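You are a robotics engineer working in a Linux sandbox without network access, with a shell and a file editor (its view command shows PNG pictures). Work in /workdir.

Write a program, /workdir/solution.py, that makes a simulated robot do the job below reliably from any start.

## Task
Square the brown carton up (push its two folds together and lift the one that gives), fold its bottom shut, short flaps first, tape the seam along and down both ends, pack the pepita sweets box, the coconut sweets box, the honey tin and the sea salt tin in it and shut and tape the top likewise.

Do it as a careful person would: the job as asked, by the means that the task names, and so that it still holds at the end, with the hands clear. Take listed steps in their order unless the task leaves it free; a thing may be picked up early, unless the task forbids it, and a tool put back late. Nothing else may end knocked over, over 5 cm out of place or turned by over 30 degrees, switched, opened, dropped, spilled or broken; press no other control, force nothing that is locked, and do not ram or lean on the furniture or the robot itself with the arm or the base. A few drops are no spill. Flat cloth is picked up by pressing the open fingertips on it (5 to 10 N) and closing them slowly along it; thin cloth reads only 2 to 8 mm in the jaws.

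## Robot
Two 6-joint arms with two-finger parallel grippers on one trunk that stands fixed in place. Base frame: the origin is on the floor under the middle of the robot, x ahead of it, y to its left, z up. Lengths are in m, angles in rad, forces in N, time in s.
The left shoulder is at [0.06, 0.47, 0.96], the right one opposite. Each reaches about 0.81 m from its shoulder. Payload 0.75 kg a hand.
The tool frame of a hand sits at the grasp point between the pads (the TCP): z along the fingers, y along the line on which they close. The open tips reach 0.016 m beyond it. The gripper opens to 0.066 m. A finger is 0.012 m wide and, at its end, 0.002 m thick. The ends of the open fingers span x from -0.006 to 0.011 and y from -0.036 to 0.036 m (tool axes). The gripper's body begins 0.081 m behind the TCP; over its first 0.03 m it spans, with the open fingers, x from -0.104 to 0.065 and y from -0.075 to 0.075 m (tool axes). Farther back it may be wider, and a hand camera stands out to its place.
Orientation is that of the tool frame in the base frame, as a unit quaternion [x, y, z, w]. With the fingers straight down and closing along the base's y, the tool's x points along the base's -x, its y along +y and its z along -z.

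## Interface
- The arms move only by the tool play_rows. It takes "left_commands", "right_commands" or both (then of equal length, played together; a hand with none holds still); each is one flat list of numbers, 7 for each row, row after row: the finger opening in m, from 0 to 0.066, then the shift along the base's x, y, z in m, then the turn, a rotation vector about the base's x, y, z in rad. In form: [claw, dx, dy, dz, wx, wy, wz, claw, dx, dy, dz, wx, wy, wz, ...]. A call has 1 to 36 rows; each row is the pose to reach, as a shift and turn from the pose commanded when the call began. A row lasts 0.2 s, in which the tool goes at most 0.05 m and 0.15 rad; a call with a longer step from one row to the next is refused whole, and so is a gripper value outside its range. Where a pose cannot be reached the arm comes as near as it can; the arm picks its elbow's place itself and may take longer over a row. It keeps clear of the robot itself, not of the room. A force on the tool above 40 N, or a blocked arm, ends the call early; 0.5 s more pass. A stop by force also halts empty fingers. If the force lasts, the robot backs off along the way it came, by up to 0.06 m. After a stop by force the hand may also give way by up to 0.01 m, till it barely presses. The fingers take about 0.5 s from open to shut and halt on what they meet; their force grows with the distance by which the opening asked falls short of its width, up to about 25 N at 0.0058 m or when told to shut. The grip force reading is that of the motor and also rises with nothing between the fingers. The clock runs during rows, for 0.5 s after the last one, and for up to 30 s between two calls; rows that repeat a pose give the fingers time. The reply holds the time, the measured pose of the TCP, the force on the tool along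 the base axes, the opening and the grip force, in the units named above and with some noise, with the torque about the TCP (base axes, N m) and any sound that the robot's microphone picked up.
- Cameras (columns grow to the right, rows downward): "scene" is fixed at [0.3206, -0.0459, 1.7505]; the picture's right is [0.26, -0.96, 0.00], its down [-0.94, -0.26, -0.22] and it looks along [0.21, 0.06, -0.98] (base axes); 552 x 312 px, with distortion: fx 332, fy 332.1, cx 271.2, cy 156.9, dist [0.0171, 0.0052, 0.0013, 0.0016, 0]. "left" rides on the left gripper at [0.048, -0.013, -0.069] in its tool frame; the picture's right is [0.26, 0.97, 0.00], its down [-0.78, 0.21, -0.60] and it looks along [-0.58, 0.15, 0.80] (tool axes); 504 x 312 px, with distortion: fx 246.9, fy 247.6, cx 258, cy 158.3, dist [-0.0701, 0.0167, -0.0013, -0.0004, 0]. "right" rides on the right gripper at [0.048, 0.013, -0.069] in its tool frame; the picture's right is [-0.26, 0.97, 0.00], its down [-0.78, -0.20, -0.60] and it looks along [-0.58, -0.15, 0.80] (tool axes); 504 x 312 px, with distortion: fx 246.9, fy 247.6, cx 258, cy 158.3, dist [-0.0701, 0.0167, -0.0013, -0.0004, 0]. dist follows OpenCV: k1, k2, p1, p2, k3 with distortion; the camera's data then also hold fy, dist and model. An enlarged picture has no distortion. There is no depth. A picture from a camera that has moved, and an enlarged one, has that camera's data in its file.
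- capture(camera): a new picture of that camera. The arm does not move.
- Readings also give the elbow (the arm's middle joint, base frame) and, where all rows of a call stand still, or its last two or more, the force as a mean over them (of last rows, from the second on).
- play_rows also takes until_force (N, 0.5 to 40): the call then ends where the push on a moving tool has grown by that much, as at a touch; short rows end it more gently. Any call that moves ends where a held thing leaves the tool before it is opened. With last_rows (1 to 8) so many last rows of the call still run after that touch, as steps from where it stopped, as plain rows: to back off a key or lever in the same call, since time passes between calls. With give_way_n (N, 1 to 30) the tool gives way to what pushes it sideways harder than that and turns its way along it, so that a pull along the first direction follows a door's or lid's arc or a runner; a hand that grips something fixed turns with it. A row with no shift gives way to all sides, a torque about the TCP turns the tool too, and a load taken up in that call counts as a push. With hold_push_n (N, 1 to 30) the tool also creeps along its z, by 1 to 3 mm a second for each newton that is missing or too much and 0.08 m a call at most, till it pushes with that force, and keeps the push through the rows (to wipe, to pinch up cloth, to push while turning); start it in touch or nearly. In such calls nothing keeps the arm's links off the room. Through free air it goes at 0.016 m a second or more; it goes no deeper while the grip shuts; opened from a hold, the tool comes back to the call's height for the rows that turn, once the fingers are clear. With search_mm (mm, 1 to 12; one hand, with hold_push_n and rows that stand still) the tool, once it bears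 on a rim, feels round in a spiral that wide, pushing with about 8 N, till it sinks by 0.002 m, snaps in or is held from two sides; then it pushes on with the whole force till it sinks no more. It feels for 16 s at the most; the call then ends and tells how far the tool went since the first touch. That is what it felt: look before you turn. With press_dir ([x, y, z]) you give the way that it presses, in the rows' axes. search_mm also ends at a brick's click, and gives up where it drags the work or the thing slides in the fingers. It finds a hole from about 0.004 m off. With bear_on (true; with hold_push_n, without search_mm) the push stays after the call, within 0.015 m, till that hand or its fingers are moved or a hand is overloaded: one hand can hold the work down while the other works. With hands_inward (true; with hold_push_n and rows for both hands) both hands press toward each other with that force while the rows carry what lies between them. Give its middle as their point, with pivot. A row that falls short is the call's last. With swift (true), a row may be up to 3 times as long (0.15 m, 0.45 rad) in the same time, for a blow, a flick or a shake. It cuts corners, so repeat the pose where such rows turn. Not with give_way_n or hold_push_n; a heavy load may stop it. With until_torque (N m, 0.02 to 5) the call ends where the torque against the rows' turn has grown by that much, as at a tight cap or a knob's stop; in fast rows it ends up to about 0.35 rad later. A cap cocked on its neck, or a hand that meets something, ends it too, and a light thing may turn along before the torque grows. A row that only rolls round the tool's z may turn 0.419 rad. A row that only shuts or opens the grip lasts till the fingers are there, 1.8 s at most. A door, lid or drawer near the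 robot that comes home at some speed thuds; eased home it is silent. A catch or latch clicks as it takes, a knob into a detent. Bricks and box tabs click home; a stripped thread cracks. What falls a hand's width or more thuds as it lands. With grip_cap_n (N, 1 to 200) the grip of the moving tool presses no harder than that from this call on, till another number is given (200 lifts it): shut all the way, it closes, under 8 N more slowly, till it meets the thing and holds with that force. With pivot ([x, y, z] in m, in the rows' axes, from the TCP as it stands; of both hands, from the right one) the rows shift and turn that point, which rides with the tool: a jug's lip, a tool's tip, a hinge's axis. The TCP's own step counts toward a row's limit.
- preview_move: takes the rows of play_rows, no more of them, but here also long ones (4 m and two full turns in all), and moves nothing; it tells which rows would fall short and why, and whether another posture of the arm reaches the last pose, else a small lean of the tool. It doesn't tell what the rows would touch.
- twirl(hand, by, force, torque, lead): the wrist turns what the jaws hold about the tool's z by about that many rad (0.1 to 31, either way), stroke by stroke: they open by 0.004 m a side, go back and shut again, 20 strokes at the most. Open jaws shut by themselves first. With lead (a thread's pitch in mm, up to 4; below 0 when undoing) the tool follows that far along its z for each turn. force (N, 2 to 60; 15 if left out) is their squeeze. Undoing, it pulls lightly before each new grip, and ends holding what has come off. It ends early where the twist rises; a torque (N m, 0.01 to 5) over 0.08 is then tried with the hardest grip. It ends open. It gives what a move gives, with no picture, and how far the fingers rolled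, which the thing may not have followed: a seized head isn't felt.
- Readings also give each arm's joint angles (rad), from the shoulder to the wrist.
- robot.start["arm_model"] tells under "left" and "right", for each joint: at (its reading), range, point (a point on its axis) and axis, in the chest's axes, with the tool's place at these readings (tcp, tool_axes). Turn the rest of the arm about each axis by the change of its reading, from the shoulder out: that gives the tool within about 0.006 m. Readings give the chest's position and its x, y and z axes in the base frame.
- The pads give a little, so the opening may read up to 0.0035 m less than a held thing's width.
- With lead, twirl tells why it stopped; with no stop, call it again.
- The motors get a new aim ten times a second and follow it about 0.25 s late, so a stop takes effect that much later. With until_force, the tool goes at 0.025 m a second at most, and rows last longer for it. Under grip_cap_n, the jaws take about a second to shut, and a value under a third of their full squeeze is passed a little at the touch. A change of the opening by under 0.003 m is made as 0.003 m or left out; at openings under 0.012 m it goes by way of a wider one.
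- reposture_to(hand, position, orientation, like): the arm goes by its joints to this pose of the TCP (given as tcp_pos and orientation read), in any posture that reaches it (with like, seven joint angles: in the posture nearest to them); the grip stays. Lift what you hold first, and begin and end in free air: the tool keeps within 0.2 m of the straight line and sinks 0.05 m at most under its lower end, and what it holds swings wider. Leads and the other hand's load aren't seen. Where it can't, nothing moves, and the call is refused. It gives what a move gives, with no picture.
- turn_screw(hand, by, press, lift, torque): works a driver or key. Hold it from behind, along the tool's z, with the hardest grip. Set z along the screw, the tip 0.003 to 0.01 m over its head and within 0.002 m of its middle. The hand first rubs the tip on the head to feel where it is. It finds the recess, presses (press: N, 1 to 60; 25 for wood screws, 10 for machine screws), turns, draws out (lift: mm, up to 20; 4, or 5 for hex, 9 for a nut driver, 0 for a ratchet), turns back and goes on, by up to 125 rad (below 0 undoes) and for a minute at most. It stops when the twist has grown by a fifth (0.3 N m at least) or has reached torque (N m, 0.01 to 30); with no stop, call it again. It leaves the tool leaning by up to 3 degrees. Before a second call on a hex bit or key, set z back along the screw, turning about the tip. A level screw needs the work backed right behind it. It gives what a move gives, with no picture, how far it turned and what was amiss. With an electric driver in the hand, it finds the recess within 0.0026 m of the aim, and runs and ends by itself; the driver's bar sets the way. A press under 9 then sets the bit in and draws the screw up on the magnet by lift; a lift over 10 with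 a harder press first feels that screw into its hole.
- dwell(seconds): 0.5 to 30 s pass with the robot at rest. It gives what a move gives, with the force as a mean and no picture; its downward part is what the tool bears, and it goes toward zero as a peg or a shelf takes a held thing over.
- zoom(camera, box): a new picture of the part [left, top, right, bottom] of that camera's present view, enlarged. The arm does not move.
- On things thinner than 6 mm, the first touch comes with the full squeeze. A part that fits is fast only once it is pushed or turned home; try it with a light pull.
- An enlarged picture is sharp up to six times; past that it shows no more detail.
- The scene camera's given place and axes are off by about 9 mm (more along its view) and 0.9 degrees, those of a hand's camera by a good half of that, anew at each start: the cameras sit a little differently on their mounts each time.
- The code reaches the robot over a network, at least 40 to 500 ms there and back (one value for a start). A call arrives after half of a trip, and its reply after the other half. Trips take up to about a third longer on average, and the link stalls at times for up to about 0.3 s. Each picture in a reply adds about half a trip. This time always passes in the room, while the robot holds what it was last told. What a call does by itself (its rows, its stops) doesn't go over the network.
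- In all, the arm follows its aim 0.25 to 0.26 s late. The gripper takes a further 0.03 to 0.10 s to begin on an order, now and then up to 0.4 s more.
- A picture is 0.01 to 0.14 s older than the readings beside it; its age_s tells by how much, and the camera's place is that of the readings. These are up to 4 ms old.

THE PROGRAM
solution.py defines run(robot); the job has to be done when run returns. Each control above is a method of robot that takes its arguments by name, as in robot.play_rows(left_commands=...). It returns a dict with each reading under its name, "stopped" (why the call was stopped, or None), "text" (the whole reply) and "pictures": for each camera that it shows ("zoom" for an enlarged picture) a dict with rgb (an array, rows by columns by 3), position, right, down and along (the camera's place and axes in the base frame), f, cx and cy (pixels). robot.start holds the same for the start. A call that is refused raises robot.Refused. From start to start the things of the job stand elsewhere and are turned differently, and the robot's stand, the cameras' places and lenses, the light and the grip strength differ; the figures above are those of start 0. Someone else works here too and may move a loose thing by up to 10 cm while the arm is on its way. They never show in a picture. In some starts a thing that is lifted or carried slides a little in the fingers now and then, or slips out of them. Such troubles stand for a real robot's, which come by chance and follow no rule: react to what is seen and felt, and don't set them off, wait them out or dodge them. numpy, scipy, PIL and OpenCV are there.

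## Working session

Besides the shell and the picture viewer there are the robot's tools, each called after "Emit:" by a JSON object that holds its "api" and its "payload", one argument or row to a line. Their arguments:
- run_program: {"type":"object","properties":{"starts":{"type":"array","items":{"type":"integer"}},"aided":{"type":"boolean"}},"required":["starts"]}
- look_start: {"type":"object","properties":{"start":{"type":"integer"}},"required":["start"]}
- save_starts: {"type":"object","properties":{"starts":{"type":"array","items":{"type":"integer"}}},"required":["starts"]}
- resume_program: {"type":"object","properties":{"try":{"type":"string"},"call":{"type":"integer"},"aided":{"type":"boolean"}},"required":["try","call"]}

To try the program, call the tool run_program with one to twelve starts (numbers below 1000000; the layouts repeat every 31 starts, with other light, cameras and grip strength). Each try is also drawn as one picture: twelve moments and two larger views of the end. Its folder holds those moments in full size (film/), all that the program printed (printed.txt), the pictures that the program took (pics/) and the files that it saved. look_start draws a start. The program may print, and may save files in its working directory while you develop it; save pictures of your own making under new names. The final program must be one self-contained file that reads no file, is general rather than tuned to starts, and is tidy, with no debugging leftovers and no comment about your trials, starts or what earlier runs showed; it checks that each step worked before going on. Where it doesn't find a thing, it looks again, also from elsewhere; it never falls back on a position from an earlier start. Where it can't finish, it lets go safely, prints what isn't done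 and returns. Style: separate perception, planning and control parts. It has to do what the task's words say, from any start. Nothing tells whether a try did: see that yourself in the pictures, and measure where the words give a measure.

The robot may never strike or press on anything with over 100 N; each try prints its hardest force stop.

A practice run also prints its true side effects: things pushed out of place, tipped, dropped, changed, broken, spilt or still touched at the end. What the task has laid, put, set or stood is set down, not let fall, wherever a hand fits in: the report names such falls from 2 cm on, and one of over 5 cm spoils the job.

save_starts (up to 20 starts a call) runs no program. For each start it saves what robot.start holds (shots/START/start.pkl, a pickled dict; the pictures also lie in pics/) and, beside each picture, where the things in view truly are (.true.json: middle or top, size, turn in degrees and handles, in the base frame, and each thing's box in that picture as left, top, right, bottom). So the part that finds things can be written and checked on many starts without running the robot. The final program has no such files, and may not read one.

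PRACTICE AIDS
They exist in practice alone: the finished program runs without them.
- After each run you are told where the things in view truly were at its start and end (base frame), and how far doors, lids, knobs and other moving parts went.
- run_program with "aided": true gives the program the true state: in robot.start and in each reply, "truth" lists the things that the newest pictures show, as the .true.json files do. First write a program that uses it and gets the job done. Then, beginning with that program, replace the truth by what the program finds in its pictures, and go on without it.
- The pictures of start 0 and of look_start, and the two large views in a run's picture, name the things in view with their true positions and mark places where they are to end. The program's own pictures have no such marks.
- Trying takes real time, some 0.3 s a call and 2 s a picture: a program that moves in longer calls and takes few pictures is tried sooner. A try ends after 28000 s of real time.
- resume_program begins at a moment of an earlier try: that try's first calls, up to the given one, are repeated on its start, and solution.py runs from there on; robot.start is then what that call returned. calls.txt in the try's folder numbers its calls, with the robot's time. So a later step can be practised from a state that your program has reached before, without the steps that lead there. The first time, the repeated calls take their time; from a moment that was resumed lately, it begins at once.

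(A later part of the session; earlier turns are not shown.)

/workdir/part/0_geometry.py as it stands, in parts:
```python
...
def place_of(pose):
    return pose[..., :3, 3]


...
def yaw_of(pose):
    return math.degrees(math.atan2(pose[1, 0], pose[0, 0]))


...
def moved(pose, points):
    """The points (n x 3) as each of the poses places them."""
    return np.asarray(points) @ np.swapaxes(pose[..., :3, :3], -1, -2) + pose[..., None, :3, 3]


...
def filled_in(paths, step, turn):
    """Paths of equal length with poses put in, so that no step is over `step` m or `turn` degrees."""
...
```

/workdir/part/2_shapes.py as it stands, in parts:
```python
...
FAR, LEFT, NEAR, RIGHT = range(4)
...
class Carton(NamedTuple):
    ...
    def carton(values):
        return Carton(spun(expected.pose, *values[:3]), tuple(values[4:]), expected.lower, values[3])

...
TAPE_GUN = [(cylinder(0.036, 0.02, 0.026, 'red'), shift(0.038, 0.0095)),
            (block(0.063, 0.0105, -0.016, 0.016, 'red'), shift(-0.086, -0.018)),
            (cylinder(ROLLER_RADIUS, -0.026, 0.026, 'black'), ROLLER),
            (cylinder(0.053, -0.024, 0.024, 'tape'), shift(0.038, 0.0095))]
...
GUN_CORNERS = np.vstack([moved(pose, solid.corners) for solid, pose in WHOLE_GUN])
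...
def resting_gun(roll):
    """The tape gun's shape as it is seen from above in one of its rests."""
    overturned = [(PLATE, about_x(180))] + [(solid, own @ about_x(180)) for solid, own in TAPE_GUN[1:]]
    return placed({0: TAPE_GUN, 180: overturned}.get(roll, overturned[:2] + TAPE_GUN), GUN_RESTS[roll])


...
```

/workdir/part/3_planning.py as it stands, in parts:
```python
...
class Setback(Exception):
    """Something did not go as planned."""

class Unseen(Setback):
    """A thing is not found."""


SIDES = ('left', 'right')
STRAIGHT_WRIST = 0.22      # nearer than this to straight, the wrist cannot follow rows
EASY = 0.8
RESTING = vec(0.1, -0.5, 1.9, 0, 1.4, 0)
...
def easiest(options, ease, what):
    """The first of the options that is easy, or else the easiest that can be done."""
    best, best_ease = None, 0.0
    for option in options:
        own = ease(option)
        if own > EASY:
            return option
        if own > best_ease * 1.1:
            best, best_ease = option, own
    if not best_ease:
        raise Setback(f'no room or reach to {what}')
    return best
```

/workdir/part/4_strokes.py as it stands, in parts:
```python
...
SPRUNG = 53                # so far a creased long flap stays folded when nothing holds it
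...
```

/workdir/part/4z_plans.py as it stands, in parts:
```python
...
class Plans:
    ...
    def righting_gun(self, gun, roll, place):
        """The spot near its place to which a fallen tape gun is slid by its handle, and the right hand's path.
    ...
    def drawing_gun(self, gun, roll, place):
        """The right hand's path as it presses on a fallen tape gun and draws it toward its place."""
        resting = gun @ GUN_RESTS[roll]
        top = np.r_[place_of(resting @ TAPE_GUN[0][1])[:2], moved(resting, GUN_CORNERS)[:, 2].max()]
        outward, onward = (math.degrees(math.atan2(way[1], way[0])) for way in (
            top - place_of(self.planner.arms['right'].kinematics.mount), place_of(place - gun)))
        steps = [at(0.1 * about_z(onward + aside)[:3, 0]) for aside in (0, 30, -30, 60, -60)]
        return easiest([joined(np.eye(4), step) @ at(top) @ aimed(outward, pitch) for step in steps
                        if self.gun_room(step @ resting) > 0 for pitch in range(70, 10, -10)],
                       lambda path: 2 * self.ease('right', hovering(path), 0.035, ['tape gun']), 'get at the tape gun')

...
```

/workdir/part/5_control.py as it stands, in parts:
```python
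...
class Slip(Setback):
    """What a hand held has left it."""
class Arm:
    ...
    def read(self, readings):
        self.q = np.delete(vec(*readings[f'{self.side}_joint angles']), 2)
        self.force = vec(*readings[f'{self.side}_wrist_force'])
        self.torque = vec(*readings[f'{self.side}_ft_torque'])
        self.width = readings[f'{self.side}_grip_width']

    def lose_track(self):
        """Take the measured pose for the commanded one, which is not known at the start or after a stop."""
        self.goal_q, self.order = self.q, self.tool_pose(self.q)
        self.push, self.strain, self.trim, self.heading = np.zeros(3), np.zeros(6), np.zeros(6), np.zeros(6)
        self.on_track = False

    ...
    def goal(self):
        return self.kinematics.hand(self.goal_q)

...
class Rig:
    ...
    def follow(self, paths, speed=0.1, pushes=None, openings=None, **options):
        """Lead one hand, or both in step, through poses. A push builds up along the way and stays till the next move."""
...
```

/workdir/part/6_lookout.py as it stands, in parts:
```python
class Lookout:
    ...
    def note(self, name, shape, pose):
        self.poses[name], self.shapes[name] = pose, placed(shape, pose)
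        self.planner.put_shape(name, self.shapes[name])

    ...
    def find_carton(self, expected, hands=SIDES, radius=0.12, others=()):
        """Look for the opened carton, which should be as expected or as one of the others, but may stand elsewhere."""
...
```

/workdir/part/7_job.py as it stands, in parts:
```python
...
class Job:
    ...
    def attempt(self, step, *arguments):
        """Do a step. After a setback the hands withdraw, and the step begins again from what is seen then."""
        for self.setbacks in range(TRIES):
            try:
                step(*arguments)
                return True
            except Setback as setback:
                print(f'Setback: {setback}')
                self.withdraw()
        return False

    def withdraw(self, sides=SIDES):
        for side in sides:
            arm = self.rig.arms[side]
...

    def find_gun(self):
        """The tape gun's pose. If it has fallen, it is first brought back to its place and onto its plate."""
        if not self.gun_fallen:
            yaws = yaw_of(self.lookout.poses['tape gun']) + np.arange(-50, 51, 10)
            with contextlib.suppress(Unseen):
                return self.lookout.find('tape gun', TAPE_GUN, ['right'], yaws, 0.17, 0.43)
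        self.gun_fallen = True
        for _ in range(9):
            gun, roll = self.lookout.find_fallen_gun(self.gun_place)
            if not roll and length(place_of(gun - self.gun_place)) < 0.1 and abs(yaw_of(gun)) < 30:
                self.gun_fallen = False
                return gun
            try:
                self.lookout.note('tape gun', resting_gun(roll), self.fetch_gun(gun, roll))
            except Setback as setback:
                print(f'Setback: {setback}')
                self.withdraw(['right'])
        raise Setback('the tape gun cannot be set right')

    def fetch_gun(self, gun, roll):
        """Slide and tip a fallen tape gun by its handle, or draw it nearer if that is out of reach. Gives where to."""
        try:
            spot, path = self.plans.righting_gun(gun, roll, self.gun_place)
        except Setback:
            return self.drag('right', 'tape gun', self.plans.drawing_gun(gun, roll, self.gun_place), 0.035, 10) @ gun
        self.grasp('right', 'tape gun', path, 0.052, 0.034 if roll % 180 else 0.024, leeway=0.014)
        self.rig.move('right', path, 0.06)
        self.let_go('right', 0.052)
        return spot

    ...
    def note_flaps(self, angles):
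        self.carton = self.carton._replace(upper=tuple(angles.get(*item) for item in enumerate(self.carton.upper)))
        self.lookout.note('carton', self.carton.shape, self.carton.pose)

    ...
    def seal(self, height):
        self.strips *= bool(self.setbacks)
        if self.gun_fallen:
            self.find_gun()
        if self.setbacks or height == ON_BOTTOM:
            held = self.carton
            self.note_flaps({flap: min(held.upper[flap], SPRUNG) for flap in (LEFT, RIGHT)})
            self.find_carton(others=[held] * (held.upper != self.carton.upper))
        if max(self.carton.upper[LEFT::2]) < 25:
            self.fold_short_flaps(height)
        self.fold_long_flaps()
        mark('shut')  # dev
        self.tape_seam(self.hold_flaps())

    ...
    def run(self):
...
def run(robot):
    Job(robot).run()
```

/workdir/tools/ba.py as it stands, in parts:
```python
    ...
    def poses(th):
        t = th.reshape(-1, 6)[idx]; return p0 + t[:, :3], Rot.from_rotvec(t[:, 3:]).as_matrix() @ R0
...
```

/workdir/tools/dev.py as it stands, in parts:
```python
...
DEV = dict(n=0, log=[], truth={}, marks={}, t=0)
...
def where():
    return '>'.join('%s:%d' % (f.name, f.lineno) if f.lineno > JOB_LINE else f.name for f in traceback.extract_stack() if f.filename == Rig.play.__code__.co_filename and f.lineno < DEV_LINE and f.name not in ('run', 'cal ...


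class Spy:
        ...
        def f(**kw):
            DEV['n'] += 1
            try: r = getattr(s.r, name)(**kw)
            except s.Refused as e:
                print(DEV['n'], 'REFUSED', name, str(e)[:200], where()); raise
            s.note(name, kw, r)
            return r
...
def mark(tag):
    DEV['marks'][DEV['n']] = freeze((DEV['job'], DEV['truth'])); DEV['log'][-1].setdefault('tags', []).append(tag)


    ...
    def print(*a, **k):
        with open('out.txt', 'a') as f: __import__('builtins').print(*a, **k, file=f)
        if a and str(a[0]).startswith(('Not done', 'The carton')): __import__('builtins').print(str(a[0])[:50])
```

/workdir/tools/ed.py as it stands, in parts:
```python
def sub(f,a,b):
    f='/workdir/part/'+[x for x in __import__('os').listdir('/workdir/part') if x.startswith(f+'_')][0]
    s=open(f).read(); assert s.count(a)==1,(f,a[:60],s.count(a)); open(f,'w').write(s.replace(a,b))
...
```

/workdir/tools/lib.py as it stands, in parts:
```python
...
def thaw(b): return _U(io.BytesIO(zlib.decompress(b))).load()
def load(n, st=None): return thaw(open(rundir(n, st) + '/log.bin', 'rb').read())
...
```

```bash
cd /workdir && cp -r part backup/part_093 && cat > /tmp/e1.py <<'EOF'
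exec(open('/workdir/tools/ed.py').read())
sub('3', '''class Unseen(Setback):
    """A thing is not found."""
''', '''class Unseen(Setback):
    """A thing is not found."""


class NoWay(Setback):
    """There is no room or reach for a piece of work."""
''')
sub('3', "raise Setback(f'no room or reach to {what}')", "raise NoWay(f'no room or reach to {what}')")
sub('7', '''                self.lookout.note('tape gun', resting_gun(roll), self.fetch_gun(gun, roll))
            except Setback as setback:
''', '''                self.lookout.note('tape gun', resting_gun(roll), self.fetch_gun(gun, roll))
            except NoWay:
                raise
            except Setback as setback:
''')
sub('7', '''            spot, path = self.plans.righting_gun(gun, roll, self.gun_place)
        except Setback:
''', '''            spot, path = self.plans.righting_gun(gun, roll, self.gun_place)
        except NoWay:
''')
sub('7', '''    def find_gun(self):
''', '''    def find_released_carton(self):
        """Look for the carton when nothing holds its long flaps, which may have sprung up again."""
        held = self.carton
        self.note_flaps({flap: min(held.upper[flap], SPRUNG) for flap in (LEFT, RIGHT)})
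        self.find_carton(others=[held] * (held.upper != self.carton.upper))

    def find_gun(self):
''')
sub('7', '''            held = self.carton
            self.note_flaps({flap: min(held.upper[flap], SPRUNG) for flap in (LEFT, RIGHT)})
            self.find_carton(others=[held] * (held.upper != self.carton.upper))
        if max(''', '''            self.find_released_carton()
        if max(''')
sub('7', '''            self.withdraw()
            with contextlib.suppress(Setback):
                self.find_gun()
''', '''            self.withdraw()
            for find in (self.find_released_carton, self.find_gun):
                with contextlib.suppress(Setback):
                    find()
''')
sub('4z', '''        top = np.r_[place_of(resting @ TAPE_GUN[0][1])[:2], moved(resting, GUN_CORNERS)[:, 2].max()]
''', '''        tape, own = TAPE_GUN[3]
        top = np.r_[place_of(resting @ own)[:2], moved(resting @ own, tape.corners)[:, 2].max()]
''')
EOF
python3 /tmp/e1.py; sed -n '/^def righting/,/^def [a-z_]*(.*):$/p' part/4_strokes.py | head -40; grep -n "TIPPING" part/4_strokes.py; cat tools/lib.py | head -80; cat /tmp/sw.py
```

```text
def righting(gun, roll, spot, tip, hand):
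    """A hand's path as it holds the handle of a tape gun in one of its rests, slides it to a spot and tips it."""
    rest = GUN_RESTS[roll]
    hold = inverse(rest) @ at(place_of(rest @ IN_FINGERS) - vec(0.015, 0, 0.012)) @ hand
    return joined(slid(gun, spot) @ rest, spot @ grounded(about_x(np.linspace(0, tip, 7)) @ rest)) @ hold


def roller_at(x, z, pitch):
178:TIPPING = {0: [0], 90: [-50, -42], 180: [82, 75], 270: [50, 42]}
import glob, json, pickle, os, sys, time
for _f in sorted(glob.glob('/workdir/part/*.py')):
    exec(compile(open(_f).read(), _f, 'exec'))
np.set_printoptions(precision=4, suppress=True, linewidth=200)
def rundir(n, st=None): return glob.glob('/workdir/runs/%03d_%s' % (n, '*' if st is None else 'start%d' % st))[0]
def save(path, ims, cols=3):
    h, w = max(i.shape[0] for i in ims), max(i.shape[1] for i in ims)
    ims = [np.pad(i, [(0, h - i.shape[0]), (0, w - i.shape[1]), (0, 0)]) for i in ims]
    ims += [ims[0] * 0] * (-len(ims) % cols)
    cv2.imwrite(path, np.vstack([np.hstack(ims[i:i + cols]) for i in range(0, len(ims), cols)])[:, :, ::-1])
def overlay(view, shape, im=None, k=1):
    im = cv2.resize(view.rgb, None, fx=k, fy=k, interpolation=cv2.INTER_CUBIC) if im is None else im
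    used, _, ev = edge_evidence(shape, view, 0.006)
    P = np.vstack([moved(p, s.edges[:, 0]) for s, p in shape])[used]
    for (u, v), e in zip((view.pixels(P) + 0.5) * k - 0.5, ev[:, 25:36].max(1, initial=0)):
        cv2.circle(im, (int(u * 16), int(v * 16)), 12, (0, 255, 255) if e > 0.25 else (255, 0, 255), -1, cv2.LINE_AA, 4)
    return im
import io, zlib
class _U(pickle.Unpickler):
    def persistent_load(self, k): return globals().get(k)
def thaw(b): return _U(io.BytesIO(zlib.decompress(b))).load()
def load(n, st=None): return thaw(open(rundir(n, st) + '/log.bin', 'rb').read())
def views(n, st=None, lo=0, hi=9999):
    """{call: View}"""
    out = {}; es = [e for e in load(n, st)[0] if 'view' in e]
    fs = sorted(glob.glob(rundir(n, st) + '/pics/*.png'), key=lambda f: int(os.path.basename(f).split('_')[0]))[-len(es):]
    for e, f in zip(es, fs):
        if lo <= e['n'] <= hi:
            v = out[e['n']] = e['view']; v.rgb = cv2.imread(f)[:, :, ::-1].copy(); v.smooth = cv2.GaussianBlur(v.rgb.astype(np.float32) / 255, (0, 0), 0.7); v.entry = e
    return out
def job_at(n, st, call=None):
    marks = load(n, st)[1]; return thaw(marks[call or max(marks)])[0]
exec(open('/workdir/tools/lib.py').read())
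rng=np.random.default_rng(int(sys.argv[1]))
for run,st in [(90,33),(89,16),(89,19),(90,39)][int(sys.argv[1])::2]:
    log,marks=load(run,st); calls=[e['n'] for e in log if 'shut' in e.get('tags',[])]
    for c in calls[:2]:
        job=thaw(marks[c])[0]; P=job.plans; L=job.lookout
        for a in job.rig.arms.values(): a.q=a.goal_q=RESTING; a.hold_nothing()
        print(run,st,c,'front %.2f'%L.table_front,'carton',place_of(job.carton.pose),'place',place_of(job.gun_place),flush=True)
        n=0
        while n<10:
            roll=int(rng.choice([0,90,180,270])); gun=upright(job.carton.pose[0,3]+rng.uniform(-0.08,0.25),job.carton.pose[1,3]-rng.uniform(0.15,0.55),job.gun_place[2,3],rng.uniform(-180,180))
            cs=moved(gun@GUN_RESTS[roll],GUN_CORNERS)
            if job.planner.distances(cs,('table','tape gun')).min()<-0.01 or gun[0,3]<L.table_front+0.05: continue
            n+=1; out='  %3d %s %4.0f:'%(roll,place_of(gun)[:2].round(2),yaw_of(gun)); t=time.time()
            for k in range(4):
                L.note('tape gun',resting_gun(roll),gun)
                try: P.righting_gun(gun,roll,job.gun_place); out+=' right'; break
                except Setback:
                    try: path=P.drawing_gun(gun,roll,job.gun_place); gun=path[-1]@inverse(path[0])@gun; out+=' draw'
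                    except Setback: out+=' FAIL'; break
            print(out,'%.0fs'%(time.time()-t),flush=True)
```

```bash
cd /workdir && cat > exp/d2.py <<'EOF'


def main(job):
    key = int(round(DEV['truth']['brown carton']['centre'][0] * 1000)) if 'brown carton' in DEV['truth'] else 0
    rng = np.random.default_rng(key)
    plan = [('there', rng.uniform(0.1, 0.5)), ('back', rng.uniform(0.4, 0.9)), ('there', rng.uniform(0.05, 0.4))]
    if key % 2: plan = plan[1:] + plan[:1]
    bear = Job.bear_gun

    def dropping(self, share, path):
        path = np.reshape(path, (-1, 4, 4))
        r = self.right
        if plan and share == 1 and len(path) > 1:
            kind = 'there' if path[-1, 1, 3] > path[0, 1, 3] else 'back'
            if kind == plan[0][0]:
                fine = filled_in([np.concatenate([r.goal[None], path])], 0.02, 6)[0]
                bear(self, share, fine[:max(2, int(len(fine) * plan[0][1]))])
                print('\n==== DROP', plan.pop(0), DEV['n'], 't', DEV['t'], place_of(r.pose), where()[-80:])
                mark('drop')
                with contextlib.suppress(Setback):
                    self.rig.follow({'right': [r.goal] * 4}, openings={'right': 0.04})
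                r.lose_track(); r.opening = 0.04
                raise Slip('dropped')
        bear(self, share, path)
    Job.bear_gun = dropping
    Job.steps = lambda self, f=Job.steps: [s for i, s in enumerate(f(self)) if i in (0, 1, 2, 3, 4, 12)]
    job.run()
    print(DEV['truth'].get('red tape gun'))
EOF
sed -n '/^def carrying_gun/,/^def [a-z_]*(.*):$/p' part/4_strokes.py; sed -n '/^def filled_in/,/^def [a-z_]*(.*):$/p' part/0_geometry.py; cat tools/dry; cat tools/drops.py
cat > /tmp/t20.py <<'EOF'
exec(open('/workdir/tools/lib.py').read())
log,marks=load(93,20); job=thaw(marks[max(marks)])[0]
tr=[e for e in log if 'truth' in e][-1]['truth']
print(tr.get('brown carton'), tr.get('red tape gun'))
print(place_of(job.carton.pose), yaw_of(job.carton.pose), place_of(job.lookout.poses['tape gun']), yaw_of(job.lookout.poses['tape gun']))
EOF
python3 /tmp/t20.py
```

```text
def carrying_gun(spot, carton_pose):
    """The hand's way from over the spot where the tape gun is hoisted to the stroke's start, and back from its end."""
    over = raised(hoisting(spot)[-1], 0.05)
    beside = carton_pose @ shift(y=-0.15)
    return (joined(over, beside @ roller_at(0.03, 0.035, 75)) @ ON_HANDLE,
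            joined(beside @ roller_at(-0.04, 0.05, 62), over) @ ON_HANDLE)


BALANCE = -0.011           # the height of the half shut carton's centre of mass


def pivoting(yaw, pitch):
def filled_in(paths, step, turn):
    """Paths of equal length with poses put in, so that no step is over `step` m or `turn` degrees."""
    paths = [np.asarray(path) for path in paths]
    shifts = [np.diff(place_of(path), axis=0) for path in paths]
    turns = [turn_of(path[1:] @ inverse(path[:-1])) for path in paths]
    counts = np.maximum(length(np.array(shifts)) / step, np.degrees(length(np.array(turns))) / turn)
    counts = np.maximum(np.ceil(counts.max(axis=0) - 1e-6), 1).astype(int)
    leg = np.repeat(np.arange(len(counts)), counts)
    part = np.concatenate([np.arange(1, n + 1) / n for n in counts])[:, None]
    result = []
    for path, along, around in zip(paths, shifts, turns):
        poses = turned(around[leg] * part) @ path[leg]
        poses[:, :3, 3] = place_of(path[leg]) + along[leg] * part
        result.append(np.concatenate([path[:1], poses]))
    return result


OPEN = 0.066
FINGERTIPS = shift(0.002, 0, 0.016)
JOINT_LOW = vec(-3.054, -1.815, 0.35, -3.054, -1.833, -3.054)
JOINT_HIGH = vec(3.054, 1.222, 2.9, 3.054, 2.199, 3.054)
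JOINT_GIVE = vec(14, 2.6, 2.85, 12.4, 7.3, 10) * 1e-3      # rad per N m
JOINT_DRAG = vec(5, 10.3, 7, 3.2, 2.5, 5) * 1e-3           # rad by which friction holds a joint back
LINK_MASSES = ((1, 0.8, (0.042, 0, 0.21)), (2, 0.75, (0, 0, 0.18)), (6, 0.8, (-0.02, 0, -0.121)))


class Kinematics:
    """One arm's geometry, with the errors of its mount and of its joints' zeros."""

    UPPER_ARM = shift(0.0595, 0, 0.3)
    FOREARM = shift(0, 0, 0.3)
    HAND = shift(0, 0, 0.1998) @ FINGERTIPS

    def __init__(self, side, errors=np.zeros(12)):
        self.mirror = -1.0 if side == 'left' else 1.0
        self.signs = vec(self.mirror, 1, 1, self.mirror, 1, self.mirror)
        self.zeros = errors[:6]
        self.mount = at(vec(0.06, -0.47 * self.mirror, 0.96) + errors[6:9]) @ turned(errors[9:12])

    def links(self, q):
        """The poses of the six joints and of the hand."""
        a = np.moveaxis(np.degrees((q + self.zeros) * self.signs), -1, 0)
        steps = (self.mount @ about_z(a[0]), about_y(a[1]), self.UPPER_ARM @ about_y(a[2]),
                 self.FOREARM @ about_z(a[3]), about_y(a[4]), about_z(a[5]), self.HAND)
        return list(itertools.accumulate(steps, np.matmul))

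    def hand(self, q):
        return self.links(q)[6]

    def postures(self, hand):
        """The two sets of joint angles that reach each pose; not numbers where it is out of reach."""
        wrist = inverse(self.mount) @ hand @ inverse(self.HAND)
        x, y, z = np.moveaxis(place_of(wrist), -1, 0)
        upper, fore, kink = math.hypot(0.0595, 0.3), 0.3, math.atan2(0.0595, 0.3)
        cos = (x * x + y * y + z * z - upper ** 2 - fore ** 2) / (2 * upper * fore)
        bend = np.arccos(np.where(np.abs(cos) <= 1, cos, np.nan))
        waist = np.arctan2(y, x)
        lean = np.arctan2(np.hypot(x, y), z) - np.arctan2(fore * np.sin(bend), upper + fore * cos)
        rest = about_y(-np.degrees(lean + bend)) @ about_z(-np.degrees(waist)) @ wrist
        both = [np.stack([waist, lean - kink, bend + kink,
                          np.arctan2(k * rest[..., 1, 2], k * rest[..., 0, 2]),
                          k * np.arccos(np.clip(rest[..., 2, 2], -1, 1)),
                          np.arctan2(k * rest[..., 2, 1], -k * rest[..., 2, 0])], -1) for k in (1, -1)]
        return np.array(both) * self.signs - self.zeros

    def torques(self, links, link, point, force):
        """What a force at a point of one link does to the joints."""
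        joints = np.stack(links[:6], -3)
        axes = np.stack([joints[..., i, :3, k] for i, k in enumerate((2, 1, 1, 2, 1, 2))], -2)
        levers = moved(links[link], [point]) - place_of(joints)
        moments = np.cross(levers, np.asarray(force)[..., None, :])
        return (moments * axes).sum(-1) * self.signs * (np.arange(6) <= link)

    def balls(self, q, opening, carried=()):
        """Centres and radii of balls that cover the arm, and what it carries, at each posture."""
        fingers = [(x, side * (opening / 2 + y), z, r) for side in (-1, 1) for x, y, z, r in (
            (0, 0.002, -0.006, 0.006), (-0.001, 0.005, -0.021, 0.010),
            (-0.002, 0.009, -0.043, 0.017), (-0.002, 0.01, -0.071, 0.025))]
        rail = [(-0.017, y, -0.101, 0.027) for y in (-0.055, -0.02, 0.02, 0.055)]
        body = [(-0.057, 0, -0.136, 0.03), (-0.092, 0, -0.131, 0.032), (0.046, 0.013 * self.mirror, -0.086, 0.02),
                (0, 0, -0.14, 0.04), (0, 0, -0.18, 0.04), (0, 0, -0.216, 0.042)]
        upper_arm = [(0, 0, z, 0.055) for z in (0.05, 0.13, 0.21, 0.29)]
        forearm = [(0, 0, 0, 0.06)] + [(0, 0, z, 0.042) for z in (0.07, 0.13, 0.19, 0.25)]
        links = self.links(q)
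        groups = [(links[1], np.array(upper_arm)), (links[2], np.array(forearm)),
                  (links[6], np.array(fingers + rail + body + list(carried)))]
        return (np.concatenate([moved(pose, group[:, :3]) for pose, group in groups], -2),
                np.concatenate([group[:, 3] for _, group in groups]))


#!/usr/bin/env python3
"""dry START... -- run solution.py on a kinematic mock; perception returns what is expected"""
import sys, os, signal, glob, json, pickle
signal.alarm(560)
G = dict(__name__='sol', glob=glob, json=json, os=os); exec(compile(open('/workdir/solution.py').read(), 'solution.py', 'exec'), G)
exec(open('/workdir/tools/world.py').read().split('\n', 1)[1], G); exec(open('/workdir/tools/mock.py').read(), G)
os.makedirs('/tmp/dry', exist_ok=True); os.chdir('/tmp/dry')
for st in sys.argv[1:]:
    print('--', st, end=' '); G['DEV'].update(log=[], marks={}); G['DEV'].pop('job', 0); G['run'](G['Mock'](int(st)))
import re,sys
for s in sys.argv[2:]:
    print('####',s)
    t=open(f'/workdir/runs/{sys.argv[1]}_start{s}/out.txt').read()
    t=t[t.index('==== DROP'):] if '==== DROP' in t else t
    seen=set()
    for l in t.splitlines():
        m=re.search(r"fallen (\d+) \[(.*?)\] (-?\d+) ([\d.]+)( \{.*'centre': (\[.*?\]).*'yaw': ([-\d.]+))?",l)
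        if m and (m.group(5) or 'None' in l): o=' F %s [%s] %s %s | %s %s'%(m.group(1),' '.join(m.group(2).split()[:2]),m.group(3),m.group(4),m.group(6),m.group(7)); k=(m.group(1),str(m.group(6))[:12])
        elif 'DROP' in l: o=k=re.sub(r':\d+','',l)[:46]+l[-30:]; seen=set()
        elif 'SETBACK' in l: o=' S '+re.sub(r'attempt:\d+>|:\d+|seal>|tape_seam>','',l[max(0,l.index('SETBACK')-5):].replace('SETBACK ',''))[:100]; k=o[8:40]
        elif l.startswith(('Done','Not done')): o=k=l[:60]
        else: continue
        if k not in seen: print(o)
        seen.add(k)Traceback (most recent call last):
  File "/tmp/t20.py", line 4, in <module>
    print(tr.get('brown carton'), tr.get('red tape gun'))
          ^^^^^^
AttributeError: 'list' object has no attribute 'get'
```

```bash
cd /workdir && tools/mk && timeout 500 tools/dry 3 2>&1 | tail -3 | cut -c1-300; tools/mk exp/d2.py
```

```text
f100 f100 pDone: put the tape gun back
The carton is packed and taped shut.
calls 697 t 1228
```

Emit:
{"api": "run_program", "payload": {
  "starts": [20,21,22,23],
  "aided": true
}}

```text
start 20: the program ran to its end; ended at 1154 s after 655 calls; force stops 0; side effects: none; picture: runs/094_start20/film.png
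truly, at the start (base frame, m): brown carton middle [0.378, -0.228, 0.732], turned -64.0 degrees; pepita sweets box middle [0.523, 0.171, 0.753], turned -113.0 degrees; brown carton inside top [0.338, -0.248, 0.803], turned -64.0 degrees; coconut sweets box middle [0.399, 0.103, 0.758], turned -105.0 degrees; honey tin middle [0.432, 0.202, 0.759], turned -109.0 degrees; sea salt tin middle [0.489, 0.072, 0.759], turned -109.0 degrees; parts board middle [0.462, 0.139, 0.734], turned -109.0 degrees; brown carton left wall middle [0.365, -0.201, 0.738], turned to 2.0 degrees (shut 90.0, open 0.0); brown carton left bottom flap middle [0.291, -0.237, 0.738], turned to 0.0 degrees (shut 90.0, open 0.0); brown carton front bottom flap middle [0.3, -0.266, 0.732], turned to 0.0 degrees (shut 90.0, open 0.0); brown carton left top flap middle [0.439, -0.165, 0.738], turned to 0.0 degrees (shut 90.0, open 0.0); brown carton back wall middle [0.44, -0.354, 0.741], turned to 178.0 degrees (shut 90.0, open 0.0); brown carton front top flap middle [0.455, -0.19, 0.732], turned to 0.0 degrees (shut 90.0, open 0.0); brown carton back bottom flap middle [0.362, -0.392, 0.741], turned to 0.0 degrees (shut 90.0, open 0.0); brown carton back top flap middle [0.517, -0.316, 0.741], turned to 0.0 degrees (shut 90.0, open 0.0)
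truly, at the end (base frame, m): brown carton middle [0.431, -0.01, 0.851], turned 174.0 degrees; pepita sweets box middle [0.523, 0.171, 0.753], turned -113.0 degrees; brown carton inside top [0.424, -0.081, 0.896], turned 174.0 degrees; coconut sweets box middle [0.399, 0.103, 0.758], turned -105.0 degrees; honey tin middle [0.432, 0.202, 0.759], turned -109.0 degrees; sea salt tin middle [0.489, 0.072, 0.759], turned -109.0 degrees; brown carton back bottom flap middle [0.416, -0.124, 0.924], turned to 53.2 degrees (shut 90.0, open 0.0); brown carton back wall middle [0.413, -0.152, 0.851], turned to 91.4 degrees (shut 90.0, open 0.0); brown carton right bottom flap middle [0.356, -0.075, 0.898], turned to 90.3 degrees (shut 90.0, open 0.0); brown carton left bottom flap middle [0.488, -0.087, 0.9], turned to 87.9 degrees (shut 90.0, open 0.0)
truly, parts that move: brown carton left wall turns from 90 (shut) to 0 (open) degrees: 2 at the start, 2 to 135 on the way, 88.6 at the end; brown carton left bottom flap turns from 90 (shut) to 0 (open) degrees: 0 at the start, 0 to 95 on the way, 87.9 at the end; brown carton front bottom flap turns from 90 (shut) to 0 (open) degrees: 0 at the start, 0 to 90.4 on the way, 52.1 at the end; brown carton left top flap turns from 90 (shut) to 0 (open) degrees: 0 at the start, 0 to 0 on the way, 0 at the end; brown carton back wall turns from 90 (shut) to 0 (open) degrees: 178 at the start, 45 to 178 on the way, 91.4 at the end; brown carton front top flap turns from 90 (shut) to 0 (open) degrees: 0 at the start, -0.3 to 2.1 on the way, 2 at the end; brown carton back bottom flap turns from 90 (shut) to 0 (open) degrees: 0 at the start, 0 to 90.4 on the way, 53.2 at the end; brown carton back top flap turns from 90 (shut) to 0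 (open) degrees: 0 at the start, -1 to 2.1 on the way, -0.6 at the end
Not done: shut and tape its bottom; put the tape g

start 21: the program ran to its end; ended at 849 s after 528 calls; force stops 0; side effects: none; picture: runs/094_start21/film.png
truly, at the start (base frame, m): brown carton middle [0.452, -0.208, 0.732], turned -97.0 degrees; pepita sweets box middle [0.519, 0.195, 0.753], turned -79.0 degrees; brown carton inside top [0.408, -0.203, 0.803], turned -97.0 degrees; coconut sweets box middle [0.454, 0.068, 0.758], turned -71.0 degrees; honey tin middle [0.426, 0.17, 0.759], turned -75.0 degrees; sea salt tin middle [0.547, 0.094, 0.759], turned -75.0 degrees; brown carton left bottom flap middle [0.374, -0.168, 0.738], turned to 0.0 degrees (shut 90.0, open 0.0); brown carton front bottom flap middle [0.366, -0.198, 0.732], turned to 0.0 degrees (shut 90.0, open 0.0); brown carton left wall middle [0.456, -0.178, 0.738], turned to 2.0 degrees (shut 90.0, open 0.0); brown carton back bottom flap middle [0.349, -0.336, 0.741], turned to 0.0 degrees (shut 90.0, open 0.0); brown carton back wall middle [0.435, -0.347, 0.741], turned to 178.0 degrees (shut 90.0, open 0.0); brown carton left top flap middle [0.538, -0.189, 0.738], turned to 0.0 degrees (shut 90.0, open 0.0); parts board middle [0.486, 0.134, 0.734], turned -75.0 degrees; brown carton front top flap middle [0.538, -0.219, 0.732], turned to 0.0 degrees (shut 90.0, open 0.0); brown carton back top flap middle [0.52, -0.358, 0.741], turned to 0.0 degrees (shut 90.0, open 0.0)
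truly, at the end (base frame, m): brown carton middle [0.434, -0.025, 0.851], turned 175.0 degrees; pepita sweets box middle [0.519, 0.195, 0.753], turned -79.0 degrees; brown carton inside top [0.428, -0.097, 0.896], turned 175.0 degrees; coconut sweets box middle [0.454, 0.068, 0.758], turned -71.0 degrees; honey tin middle [0.426, 0.17, 0.759], turned -75.0 degrees; sea salt tin middle [0.547, 0.094, 0.759], turned -75.0 degrees; brown carton back bottom flap middle [0.418, -0.139, 0.924], turned to 53.2 degrees (shut 90.0, open 0.0); brown carton back wall middle [0.416, -0.168, 0.851], turned to 92.6 degrees (shut 90.0, open 0.0); brown carton right bottom flap middle [0.359, -0.092, 0.897], turned to 91.3 degrees (shut 90.0, open 0.0); brown carton left bottom flap middle [0.491, -0.101, 0.899], turned to 88.6 degrees (shut 90.0, open 0.0); brown carton right wall middle [0.323, -0.088, 0.851], turned to 87.4 degrees (shut 90.0, open 0.0); brown carton front bottom flap middle [0.431, -0.053, 0.924], turned to 52.7 degrees (shut 90.0, open 0.0)
truly, parts that move: brown carton left bottom flap turns from 90 (shut) to 0 (open) degrees: 0 at the start, -0.2 to 95.3 on the way, 88.6 at the end; brown carton front bottom flap turns from 90 (shut) to 0 (open) degrees: 0 at the start, 0 to 90.3 on the way, 52.7 at the end; brown carton left wall turns from 90 (shut) to 0 (open) degrees: 2 at the start, 2 to 135 on the way, 87.4 at the end; brown carton back bottom flap turns from 90 (shut) to 0 (open) degrees: 0 at the start, 0 to 90.4 on the way, 53.2 at the end; brown carton back wall turns from 90 (shut) to 0 (open) degrees: 178 at the start, 45 to 178 on the way, 92.6 at the end; brown carton left top flap turns from 90 (shut) to 0 (open) degrees: 0 at the start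, 0 to 0 on the way, 0 at the end; brown carton front top flap turns from 90 (shut) to 0 (open) degrees: 0 at the start, -0.6 to 1.8 on the way, 1.8 at the end; brown carton back top flap turns from 90 (shut) to 0 (open) degrees: 0 at the start, -0.9 to 2.5 on the way, -0.5 at the end
Not done: shut and tape its bottom; put the tape g

start 22: the program ran to its end; ended at 1222 s after 657 calls; force stops 0; side effects: none; picture: runs/094_start22/film.png
truly, at the start (base frame, m): brown carton middle [0.411, -0.177, 0.732], turned -98.0 degrees; pepita sweets box middle [0.572, 0.102, 0.753], turned -167.0 degrees; brown carton inside top [0.367, -0.171, 0.803], turned -98.0 degrees; coconut sweets box middle [0.444, 0.163, 0.758], turned -159.0 degrees; honey tin middle [0.545, 0.194, 0.759], turned -163.0 degrees; sea salt tin middle [0.472, 0.072, 0.759], turned -163.0 degrees; brown carton left wall middle [0.416, -0.147, 0.738], turned to 2.0 degrees (shut 90.0, open 0.0); brown carton left bottom flap middle [0.334, -0.135, 0.738], turned to 0.0 degrees (shut 90.0, open 0.0); brown carton front bottom flap middle [0.326, -0.164, 0.732], turned to 0.0 degrees (shut 90.0, open 0.0); brown carton left top flap middle [0.497, -0.159, 0.738], turned to 0.0 degrees (shut 90.0, open 0.0); brown carton front top flap middle [0.497, -0.19, 0.732], turned to 0.0 degrees (shut 90.0, open 0.0); brown carton back wall middle [0.391, -0.316, 0.741], turned to 178.0 degrees (shut 90.0, open 0.0); brown carton back bottom flap middle [0.305, -0.303, 0.741], turned to 0.0 degrees (shut 90.0, open 0.0); parts board middle [0.511, 0.133, 0.734], turned -163.0 degrees; brown carton back top flap middle [0.476, -0.328, 0.741], turned to 0.0 degrees (shut 90.0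, open 0.0); carton leaflet middle [0.788, -0.121, 0.863], turned -90.0 degrees
truly, at the end (base frame, m): brown carton middle [0.403, -0.024, 0.851], turned -178.0 degrees; pepita sweets box middle [0.572, 0.102, 0.753], turned -167.0 degrees; brown carton inside top [0.405, -0.096, 0.896], turned -178.0 degrees; coconut sweets box middle [0.444, 0.163, 0.758], turned -159.0 degrees; honey tin middle [0.545, 0.194, 0.759], turned -163.0 degrees; sea salt tin middle [0.472, 0.072, 0.759], turned -163.0 degrees; brown carton back bottom flap middle [0.401, -0.132, 0.902], turned to 90.2 degrees (shut 90.0, open 0.0); brown carton back wall middle [0.402, -0.168, 0.851], turned to 92.5 degrees (shut 90.0, open 0.0); brown carton right bottom flap middle [0.336, -0.1, 0.898], turned to 89.9 degrees (shut 90.0, open 0.0); brown carton right wall middle [0.301, -0.099, 0.851], turned to 87.5 degrees (shut 90.0, open 0.0); brown carton left bottom flap middle [0.469, -0.093, 0.898], turned to 89.9 degrees (shut 90.0, open 0.0); brown carton front bottom flap middle [0.404, -0.06, 0.902], turned to 90.2 degrees (shut 90.0, open 0.0)
truly, parts that move: brown carton left wall turns from 90 (shut) to 0 (open) degrees: 2 at the start, 2 to 135 on the way, 87.5 at the end; brown carton left bottom flap turns from 90 (shut) to 0 (open) degrees: 0 at the start, -0.2 to 97.4 on the way, 89.9 at the end; brown carton front bottom flap turns from 90 (shut) to 0 (open) degrees: 0 at the start, 0 to 90.3 on the way, 90.2 at the end; brown carton left top flap turns from 90 (shut) to 0 (open) degrees: 0 at the start, 0 to 0 on the way, 0 at the end; brown carton front top flap turns from 90 (shut) to 0 (open) degrees: 0 at the start, -0.4 to 3.8 on the way, 1 at the end; brown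 carton back wall turns from 90 (shut) to 0 (open) degrees: 178 at the start, 45 to 178 on the way, 92.5 at the end; brown carton back bottom flap turns from 90 (shut) to 0 (open) degrees: 0 at the start, 0 to 90.4 on the way, 90.2 at the end; brown carton back top flap turns from 90 (shut) to 0 (open) degrees: 0 at the start, -1.3 to 1.8 on the way, 0.1 at the end
Not done: put the tape gun back

start 23: the program ran to its end; ended at 756 s after 503 calls; force stops 0; side effects: none; picture: runs/094_start23/film.png
truly, at the start (base frame, m): brown carton middle [0.413, -0.139, 0.732], turned -68.0 degrees; pepita sweets box middle [0.519, 0.214, 0.753], turned -78.0 degrees; brown carton inside top [0.372, -0.155, 0.803], turned -68.0 degrees; coconut sweets box middle [0.456, 0.087, 0.758], turned -70.0 degrees; honey tin middle [0.427, 0.188, 0.759], turned -74.0 degrees; sea salt tin middle [0.548, 0.113, 0.759], turned -74.0 degrees; brown carton left bottom flap middle [0.325, -0.141, 0.738], turned to 0.0 degrees (shut 90.0, open 0.0); brown carton left wall middle [0.402, -0.111, 0.738], turned to 2.0 degrees (shut 90.0, open 0.0); brown carton front bottom flap middle [0.333, -0.171, 0.732], turned to 0.0 degrees (shut 90.0, open 0.0); brown carton back wall middle [0.465, -0.269, 0.741], turned to 178.0 degrees (shut 90.0, open 0.0); brown carton back bottom flap middle [0.385, -0.301, 0.741], turned to 0.0 degrees (shut 90.0, open 0.0); brown carton left top flap middle [0.479, -0.08, 0.738], turned to 0.0 degrees (shut 90.0, open 0.0); brown carton front top flap middle [0.493, -0.107, 0.732], turned to 0.0 degrees (shut 90.0, open 0.0); parts board middle [0.487, 0.153, 0.734], turned -74.0 degrees; brown carton back top flap middle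 [0.545, -0.237, 0.741], turned to 0.0 degrees (shut 90.0, open 0.0); red tape gun middle [0.47, -0.54, 0.759], turned -1.0 degrees
truly, at the end (base frame, m): brown carton middle [0.421, -0.004, 0.851], turned -173.0 degrees; pepita sweets box middle [0.519, 0.214, 0.753], turned -78.0 degrees; brown carton inside top [0.43, -0.075, 0.896], turned -173.0 degrees; coconut sweets box middle [0.456, 0.087, 0.758], turned -70.0 degrees; honey tin middle [0.427, 0.188, 0.759], turned -74.0 degrees; sea salt tin middle [0.548, 0.113, 0.759], turned -74.0 degrees; red tape gun middle [0.472, -0.541, 0.759], turned -2.0 degrees; brown carton back bottom flap middle [0.428, -0.112, 0.902], turned to 90.3 degrees (shut 90.0, open 0.0); brown carton back wall middle [0.432, -0.147, 0.851], turned to 92.7 degrees (shut 90.0, open 0.0); brown carton right bottom flap middle [0.361, -0.085, 0.898], turned to 90.6 degrees (shut 90.0, open 0.0); brown carton right wall middle [0.325, -0.088, 0.851], turned to 87.3 degrees (shut 90.0, open 0.0)
truly, parts that move: brown carton left bottom flap turns from 90 (shut) to 0 (open) degrees: 0 at the start, -0.2 to 96.9 on the way, 90 at the end; brown carton left wall turns from 90 (shut) to 0 (open) degrees: 2 at the start, 2 to 135 on the way, 87.3 at the end; brown carton front bottom flap turns from 90 (shut) to 0 (open) degrees: 0 at the start, -1.6 to 90.4 on the way, 90.3 at the end; brown carton back wall turns from 90 (shut) to 0 (open) degrees: 178 at the start, 45 to 178 on the way, 92.7 at the end; brown carton back bottom flap turns from 90 (shut) to 0 (open) degrees: 0 at the start, -0.2 to 90.4 on the way, 90.3 at the end; brown carton left top flap turns from 90 (shut) to 0 (open) degrees: 0 at the start, 0 to 0 on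 the way, 0 at the end; brown carton front top flap turns from 90 (shut) to 0 (open) degrees: 0 at the start, -0.1 to 7.8 on the way, 0.6 at the end; brown carton back top flap turns from 90 (shut) to 0 (open) degrees: 0 at the start, -6.3 to 1.9 on the way, 0.7 at the end
The carton is packed and taped shut.
```

```bash
cd /workdir && python3 tools/drops.py 094 20 21 22 23 | cut -c1-170
```

```text
#### 20
==== DROP ('there', 0.32575039888324453) 313 t67>tape_seam:2426>use_gun:2453
 S 314 dropped seal>tape_seam>use_gun
 F 180 [0.373 -0.769] 143 0.58 | [0.372, -0.758, 0.757] 142.0
 F 270 [0.431 -0.696] -42 0.74 | [0.432, -0.69, 0.779] -41.0
 F 0 [0.475 -0.747] -34 0.74 | [0.477, -0.742, 0.759] -33.0
 F 0 [0.392 -0.721] -0 0.77 | [0.395, -0.716, 0.759] 0.0
 S 401 the strip of tape is not whole seal>tape_seam
 S  457 stopped in row 31 (right hand): the held thing left the tool; the commanded pose is now the mea
 F 180 [0.569 -0.5] -159 0.55 | [0.566, -0.493, 0.757] -160.0
 F 180 [0.518 -0.595] -11 0.49 | [0.52, -0.592, 0.757] -10.0
 F 180 [0.557 -0.516] 15 0.50 | [0.561, -0.511, 0.757] 16.0
 F 180 [0.575 -0.539] -44 0.65 | [0.574, -0.533, 0.757] -45.0
 F 0 [0.64 -0.423] -16 0.80 | [0.639, -0.417, 0.759] -16.0
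 F 0 [0.391 -0.718] 0 0.85 | [0.394, -0.714, 0.759] 1.0
 S  613 a flap has jammed seal>fold_long_flaps>bear_down
Not done: shut and tape its bottom; put the tape gun back
#### 21
==== DROP ('there', 0.48384874245295895) 314 t67>tape_seam:2426>use_gun:2453
 S 315 dropped seal>tape_seam>use_gun
 F 0 [0.79 -0.636] 106 0.74 | [0.793, -0.638, 0.759] 106.0
 S 335 no room or reach to take the tape gun by its handle seal>tape_seam>find_gun>fetch_gun>righting_g
 F 0 [0.795 -0.635] 106 0.65 | [0.798, -0.637, 0.759] 106.0
 F 0 [0.8 -0.634] 106 0.75 | [0.802, -0.636, 0.759] 106.0
 F 0 [0.809 -0.651] 106 0.65 | [0.811, -0.653, 0.759] 106.0
 F 0 [0.811 -0.672] 111 0.66 | [0.814, -0.674, 0.759] 111.0
 F 0 [0.805 -0.689] 120 0.61 | [0.808, -0.692, 0.759] 120.0
 F 0 [0.796 -0.701] 131 0.57 | [0.8, -0.703, 0.759] 131.0
 F 0 [0.804 -0.701] 130 0.64 | [0.807, -0.703, 0.759] 131.0
 F 0 [0.811 -0.702] 130 0.55 | [0.813, -0.704, 0.759] 130.0
 S 468 the tape gun cannot be set right seal>tape_seam>find_gun
 S 472 the strip of tape is not whole seal>tape_seam
 F 0 [0.817 -0.704] 129 0.61 | [0.819, -0.706, 0.759] 129.0
 S 484 no room or reach to get at the tape gun seal>find_gun>fetch_gun>drawing_gun>easiest
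Not done: shut and tape its bottom; put the tape gun back
#### 22
==== DROP ('back', 0.8502083355529038) 383 t 6use_gun:2465>put_gun_down:2472
 S 384 dropped seal>tape_seam>use_gun>put_gun_down
 F 180 [0.566 -0.789] 175 0.52 | [0.513, -0.649, 0.891] -1.0
 S 406 no room or reach to take the tape gun by its handle seal>tape_seam>find_gun>fetch_gun>righting_g
 F 180 [0.5 -0.757] 110 0.45 | [0.485, -0.751, 0.757] 109.0
 F 0 [0.601 -0.812] -92 0.09 | [0.556, -0.705, 0.817] -24.0
 F 90 [0.621 -0.712] 166 0.37 | [0.556, -0.705, 0.817] -24.0
 F 270 [0.603 -0.746] 63 0.29 | [0.556, -0.705, 0.817] -24.0
 S 459 the tape gun is not to be seen seal>tape_seam>find_gun>find_fallen_gun
Done: shut and tape its bottom
 S 508 the tape gun is not to be seen put_gun_back>find_gun>find_fallen_gun
 S 567 the tape gun has been moved put_gun_back>find_gun>fetch_gun>drag>confirm
Not done: put the tape gun back
#### 23
==== DROP ('back', 0.6431290415727925) 394 t 5use_gun:2465>put_gun_down:2472
 S 395 dropped seal>tape_seam>use_gun>put_gun_down
 F 180 [0.541 -0.632] 163 0.56 | [0.536, -0.627, 0.758] 162.0
 F 270 [0.525 -0.533] -58 0.72 | [0.526, -0.533, 0.779] -59.0
 F 0 [0.521 -0.696] -19 0.75 | [0.524, -0.696, 0.759] -20.0
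Done: shut and tape its bottom
Done: put the tape gun back
```

View /workdir/runs/094_start20/film.png

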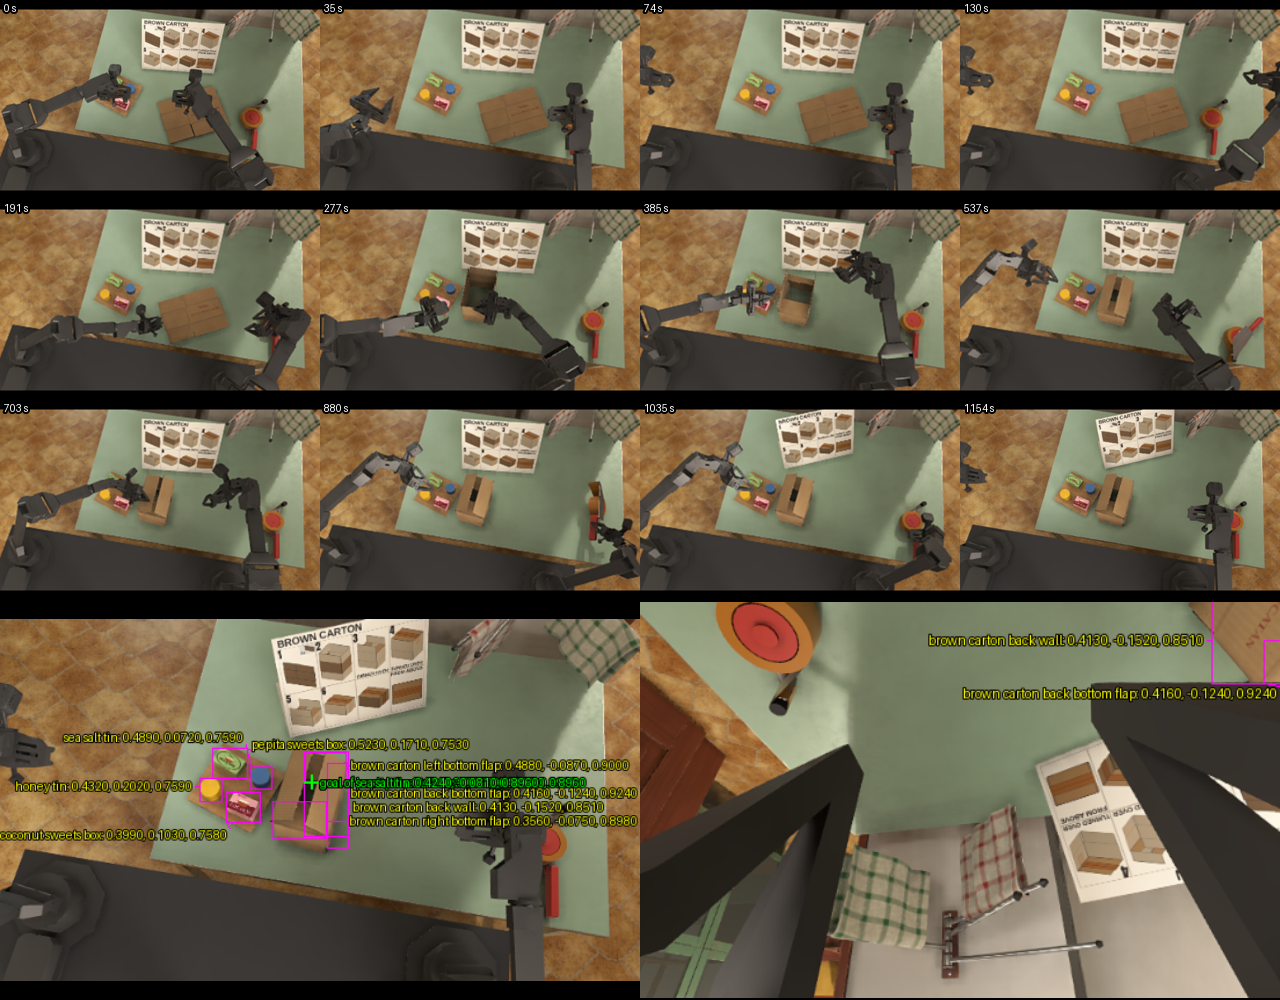

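```bash
cd /workdir && awk '/==== DROP/{f=1} f' runs/094_start20/out.txt | grep -v '^fallen' | sed 's/fallen.*//' | cut -c1-260 | tail -42
```

```text
==== DROP ('there', 0.32575039888324453) 313 t 498.2 [ 0.447 -0.642  1.029] attempt:2126>seal:2567>tape_seam:2426>use_gun:2453
314 SETBACK dropped attempt:2126>seal:2567>tape_seam:2426>use_gun:2453
The tape gun has slipped from the hand.
m41/31 
401 SETBACK the strip of tape is not whole attempt:2126>seal:2567>tape_seam:2438
Setback: the strip of tape is not whole
m41/41 421 locked KBF=53 LW=88 [0 0 5] [0 0 1] [-1  0  0] [1 1 1]
436 held FBF=86 LW=88 [ 0  0 15] [ 1 -1  7] [-1  0 -1] [ 0  0 -2]
m39 f59 457 SETBACK stopped in row 31 (right hand): the held thing left the tool; the commanded pose is now the measured one attempt:2126>seal:2567>tape_seam:2426>use_gun:2453>bear_gun:2509>move
The tape gun has slipped from the hand.
m43/35 
596 SETBACK the strip of tape is not whole attempt:2126>seal:2567>tape_seam:2438
Setback: the strip of tape is not whole
m41/41 613 SETBACK a flap has jammed attempt:2126>seal:2565>fold_long_flaps:2401>bear_down:2330
Setback: a flap has jammed
m38/38 630 SETBACK a flap has jammed attempt:2126>seal:2565>fold_long_flaps:2401>bear_down:2330
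Setback: a flap has jammed
m42/42 647 SETBACK a flap has jammed attempt:2126>seal:2565>fold_long_flaps:2401>bear_down:2330
Setback: a flap has jammed
Not done: shut and tape its bottom; put the tape gun back
{'name': 'red tape gun', 'centre': [0.394, -0.714, 0.759], 'size': [0.307, 0.125, 0.058], 'yaw': 1.0, 'tilt': 0, 'foot_top_z': [0.73, 0.788], 'handles': [[0.3, -0.732, 0.759]]}
calls 655 t 1154.1
```

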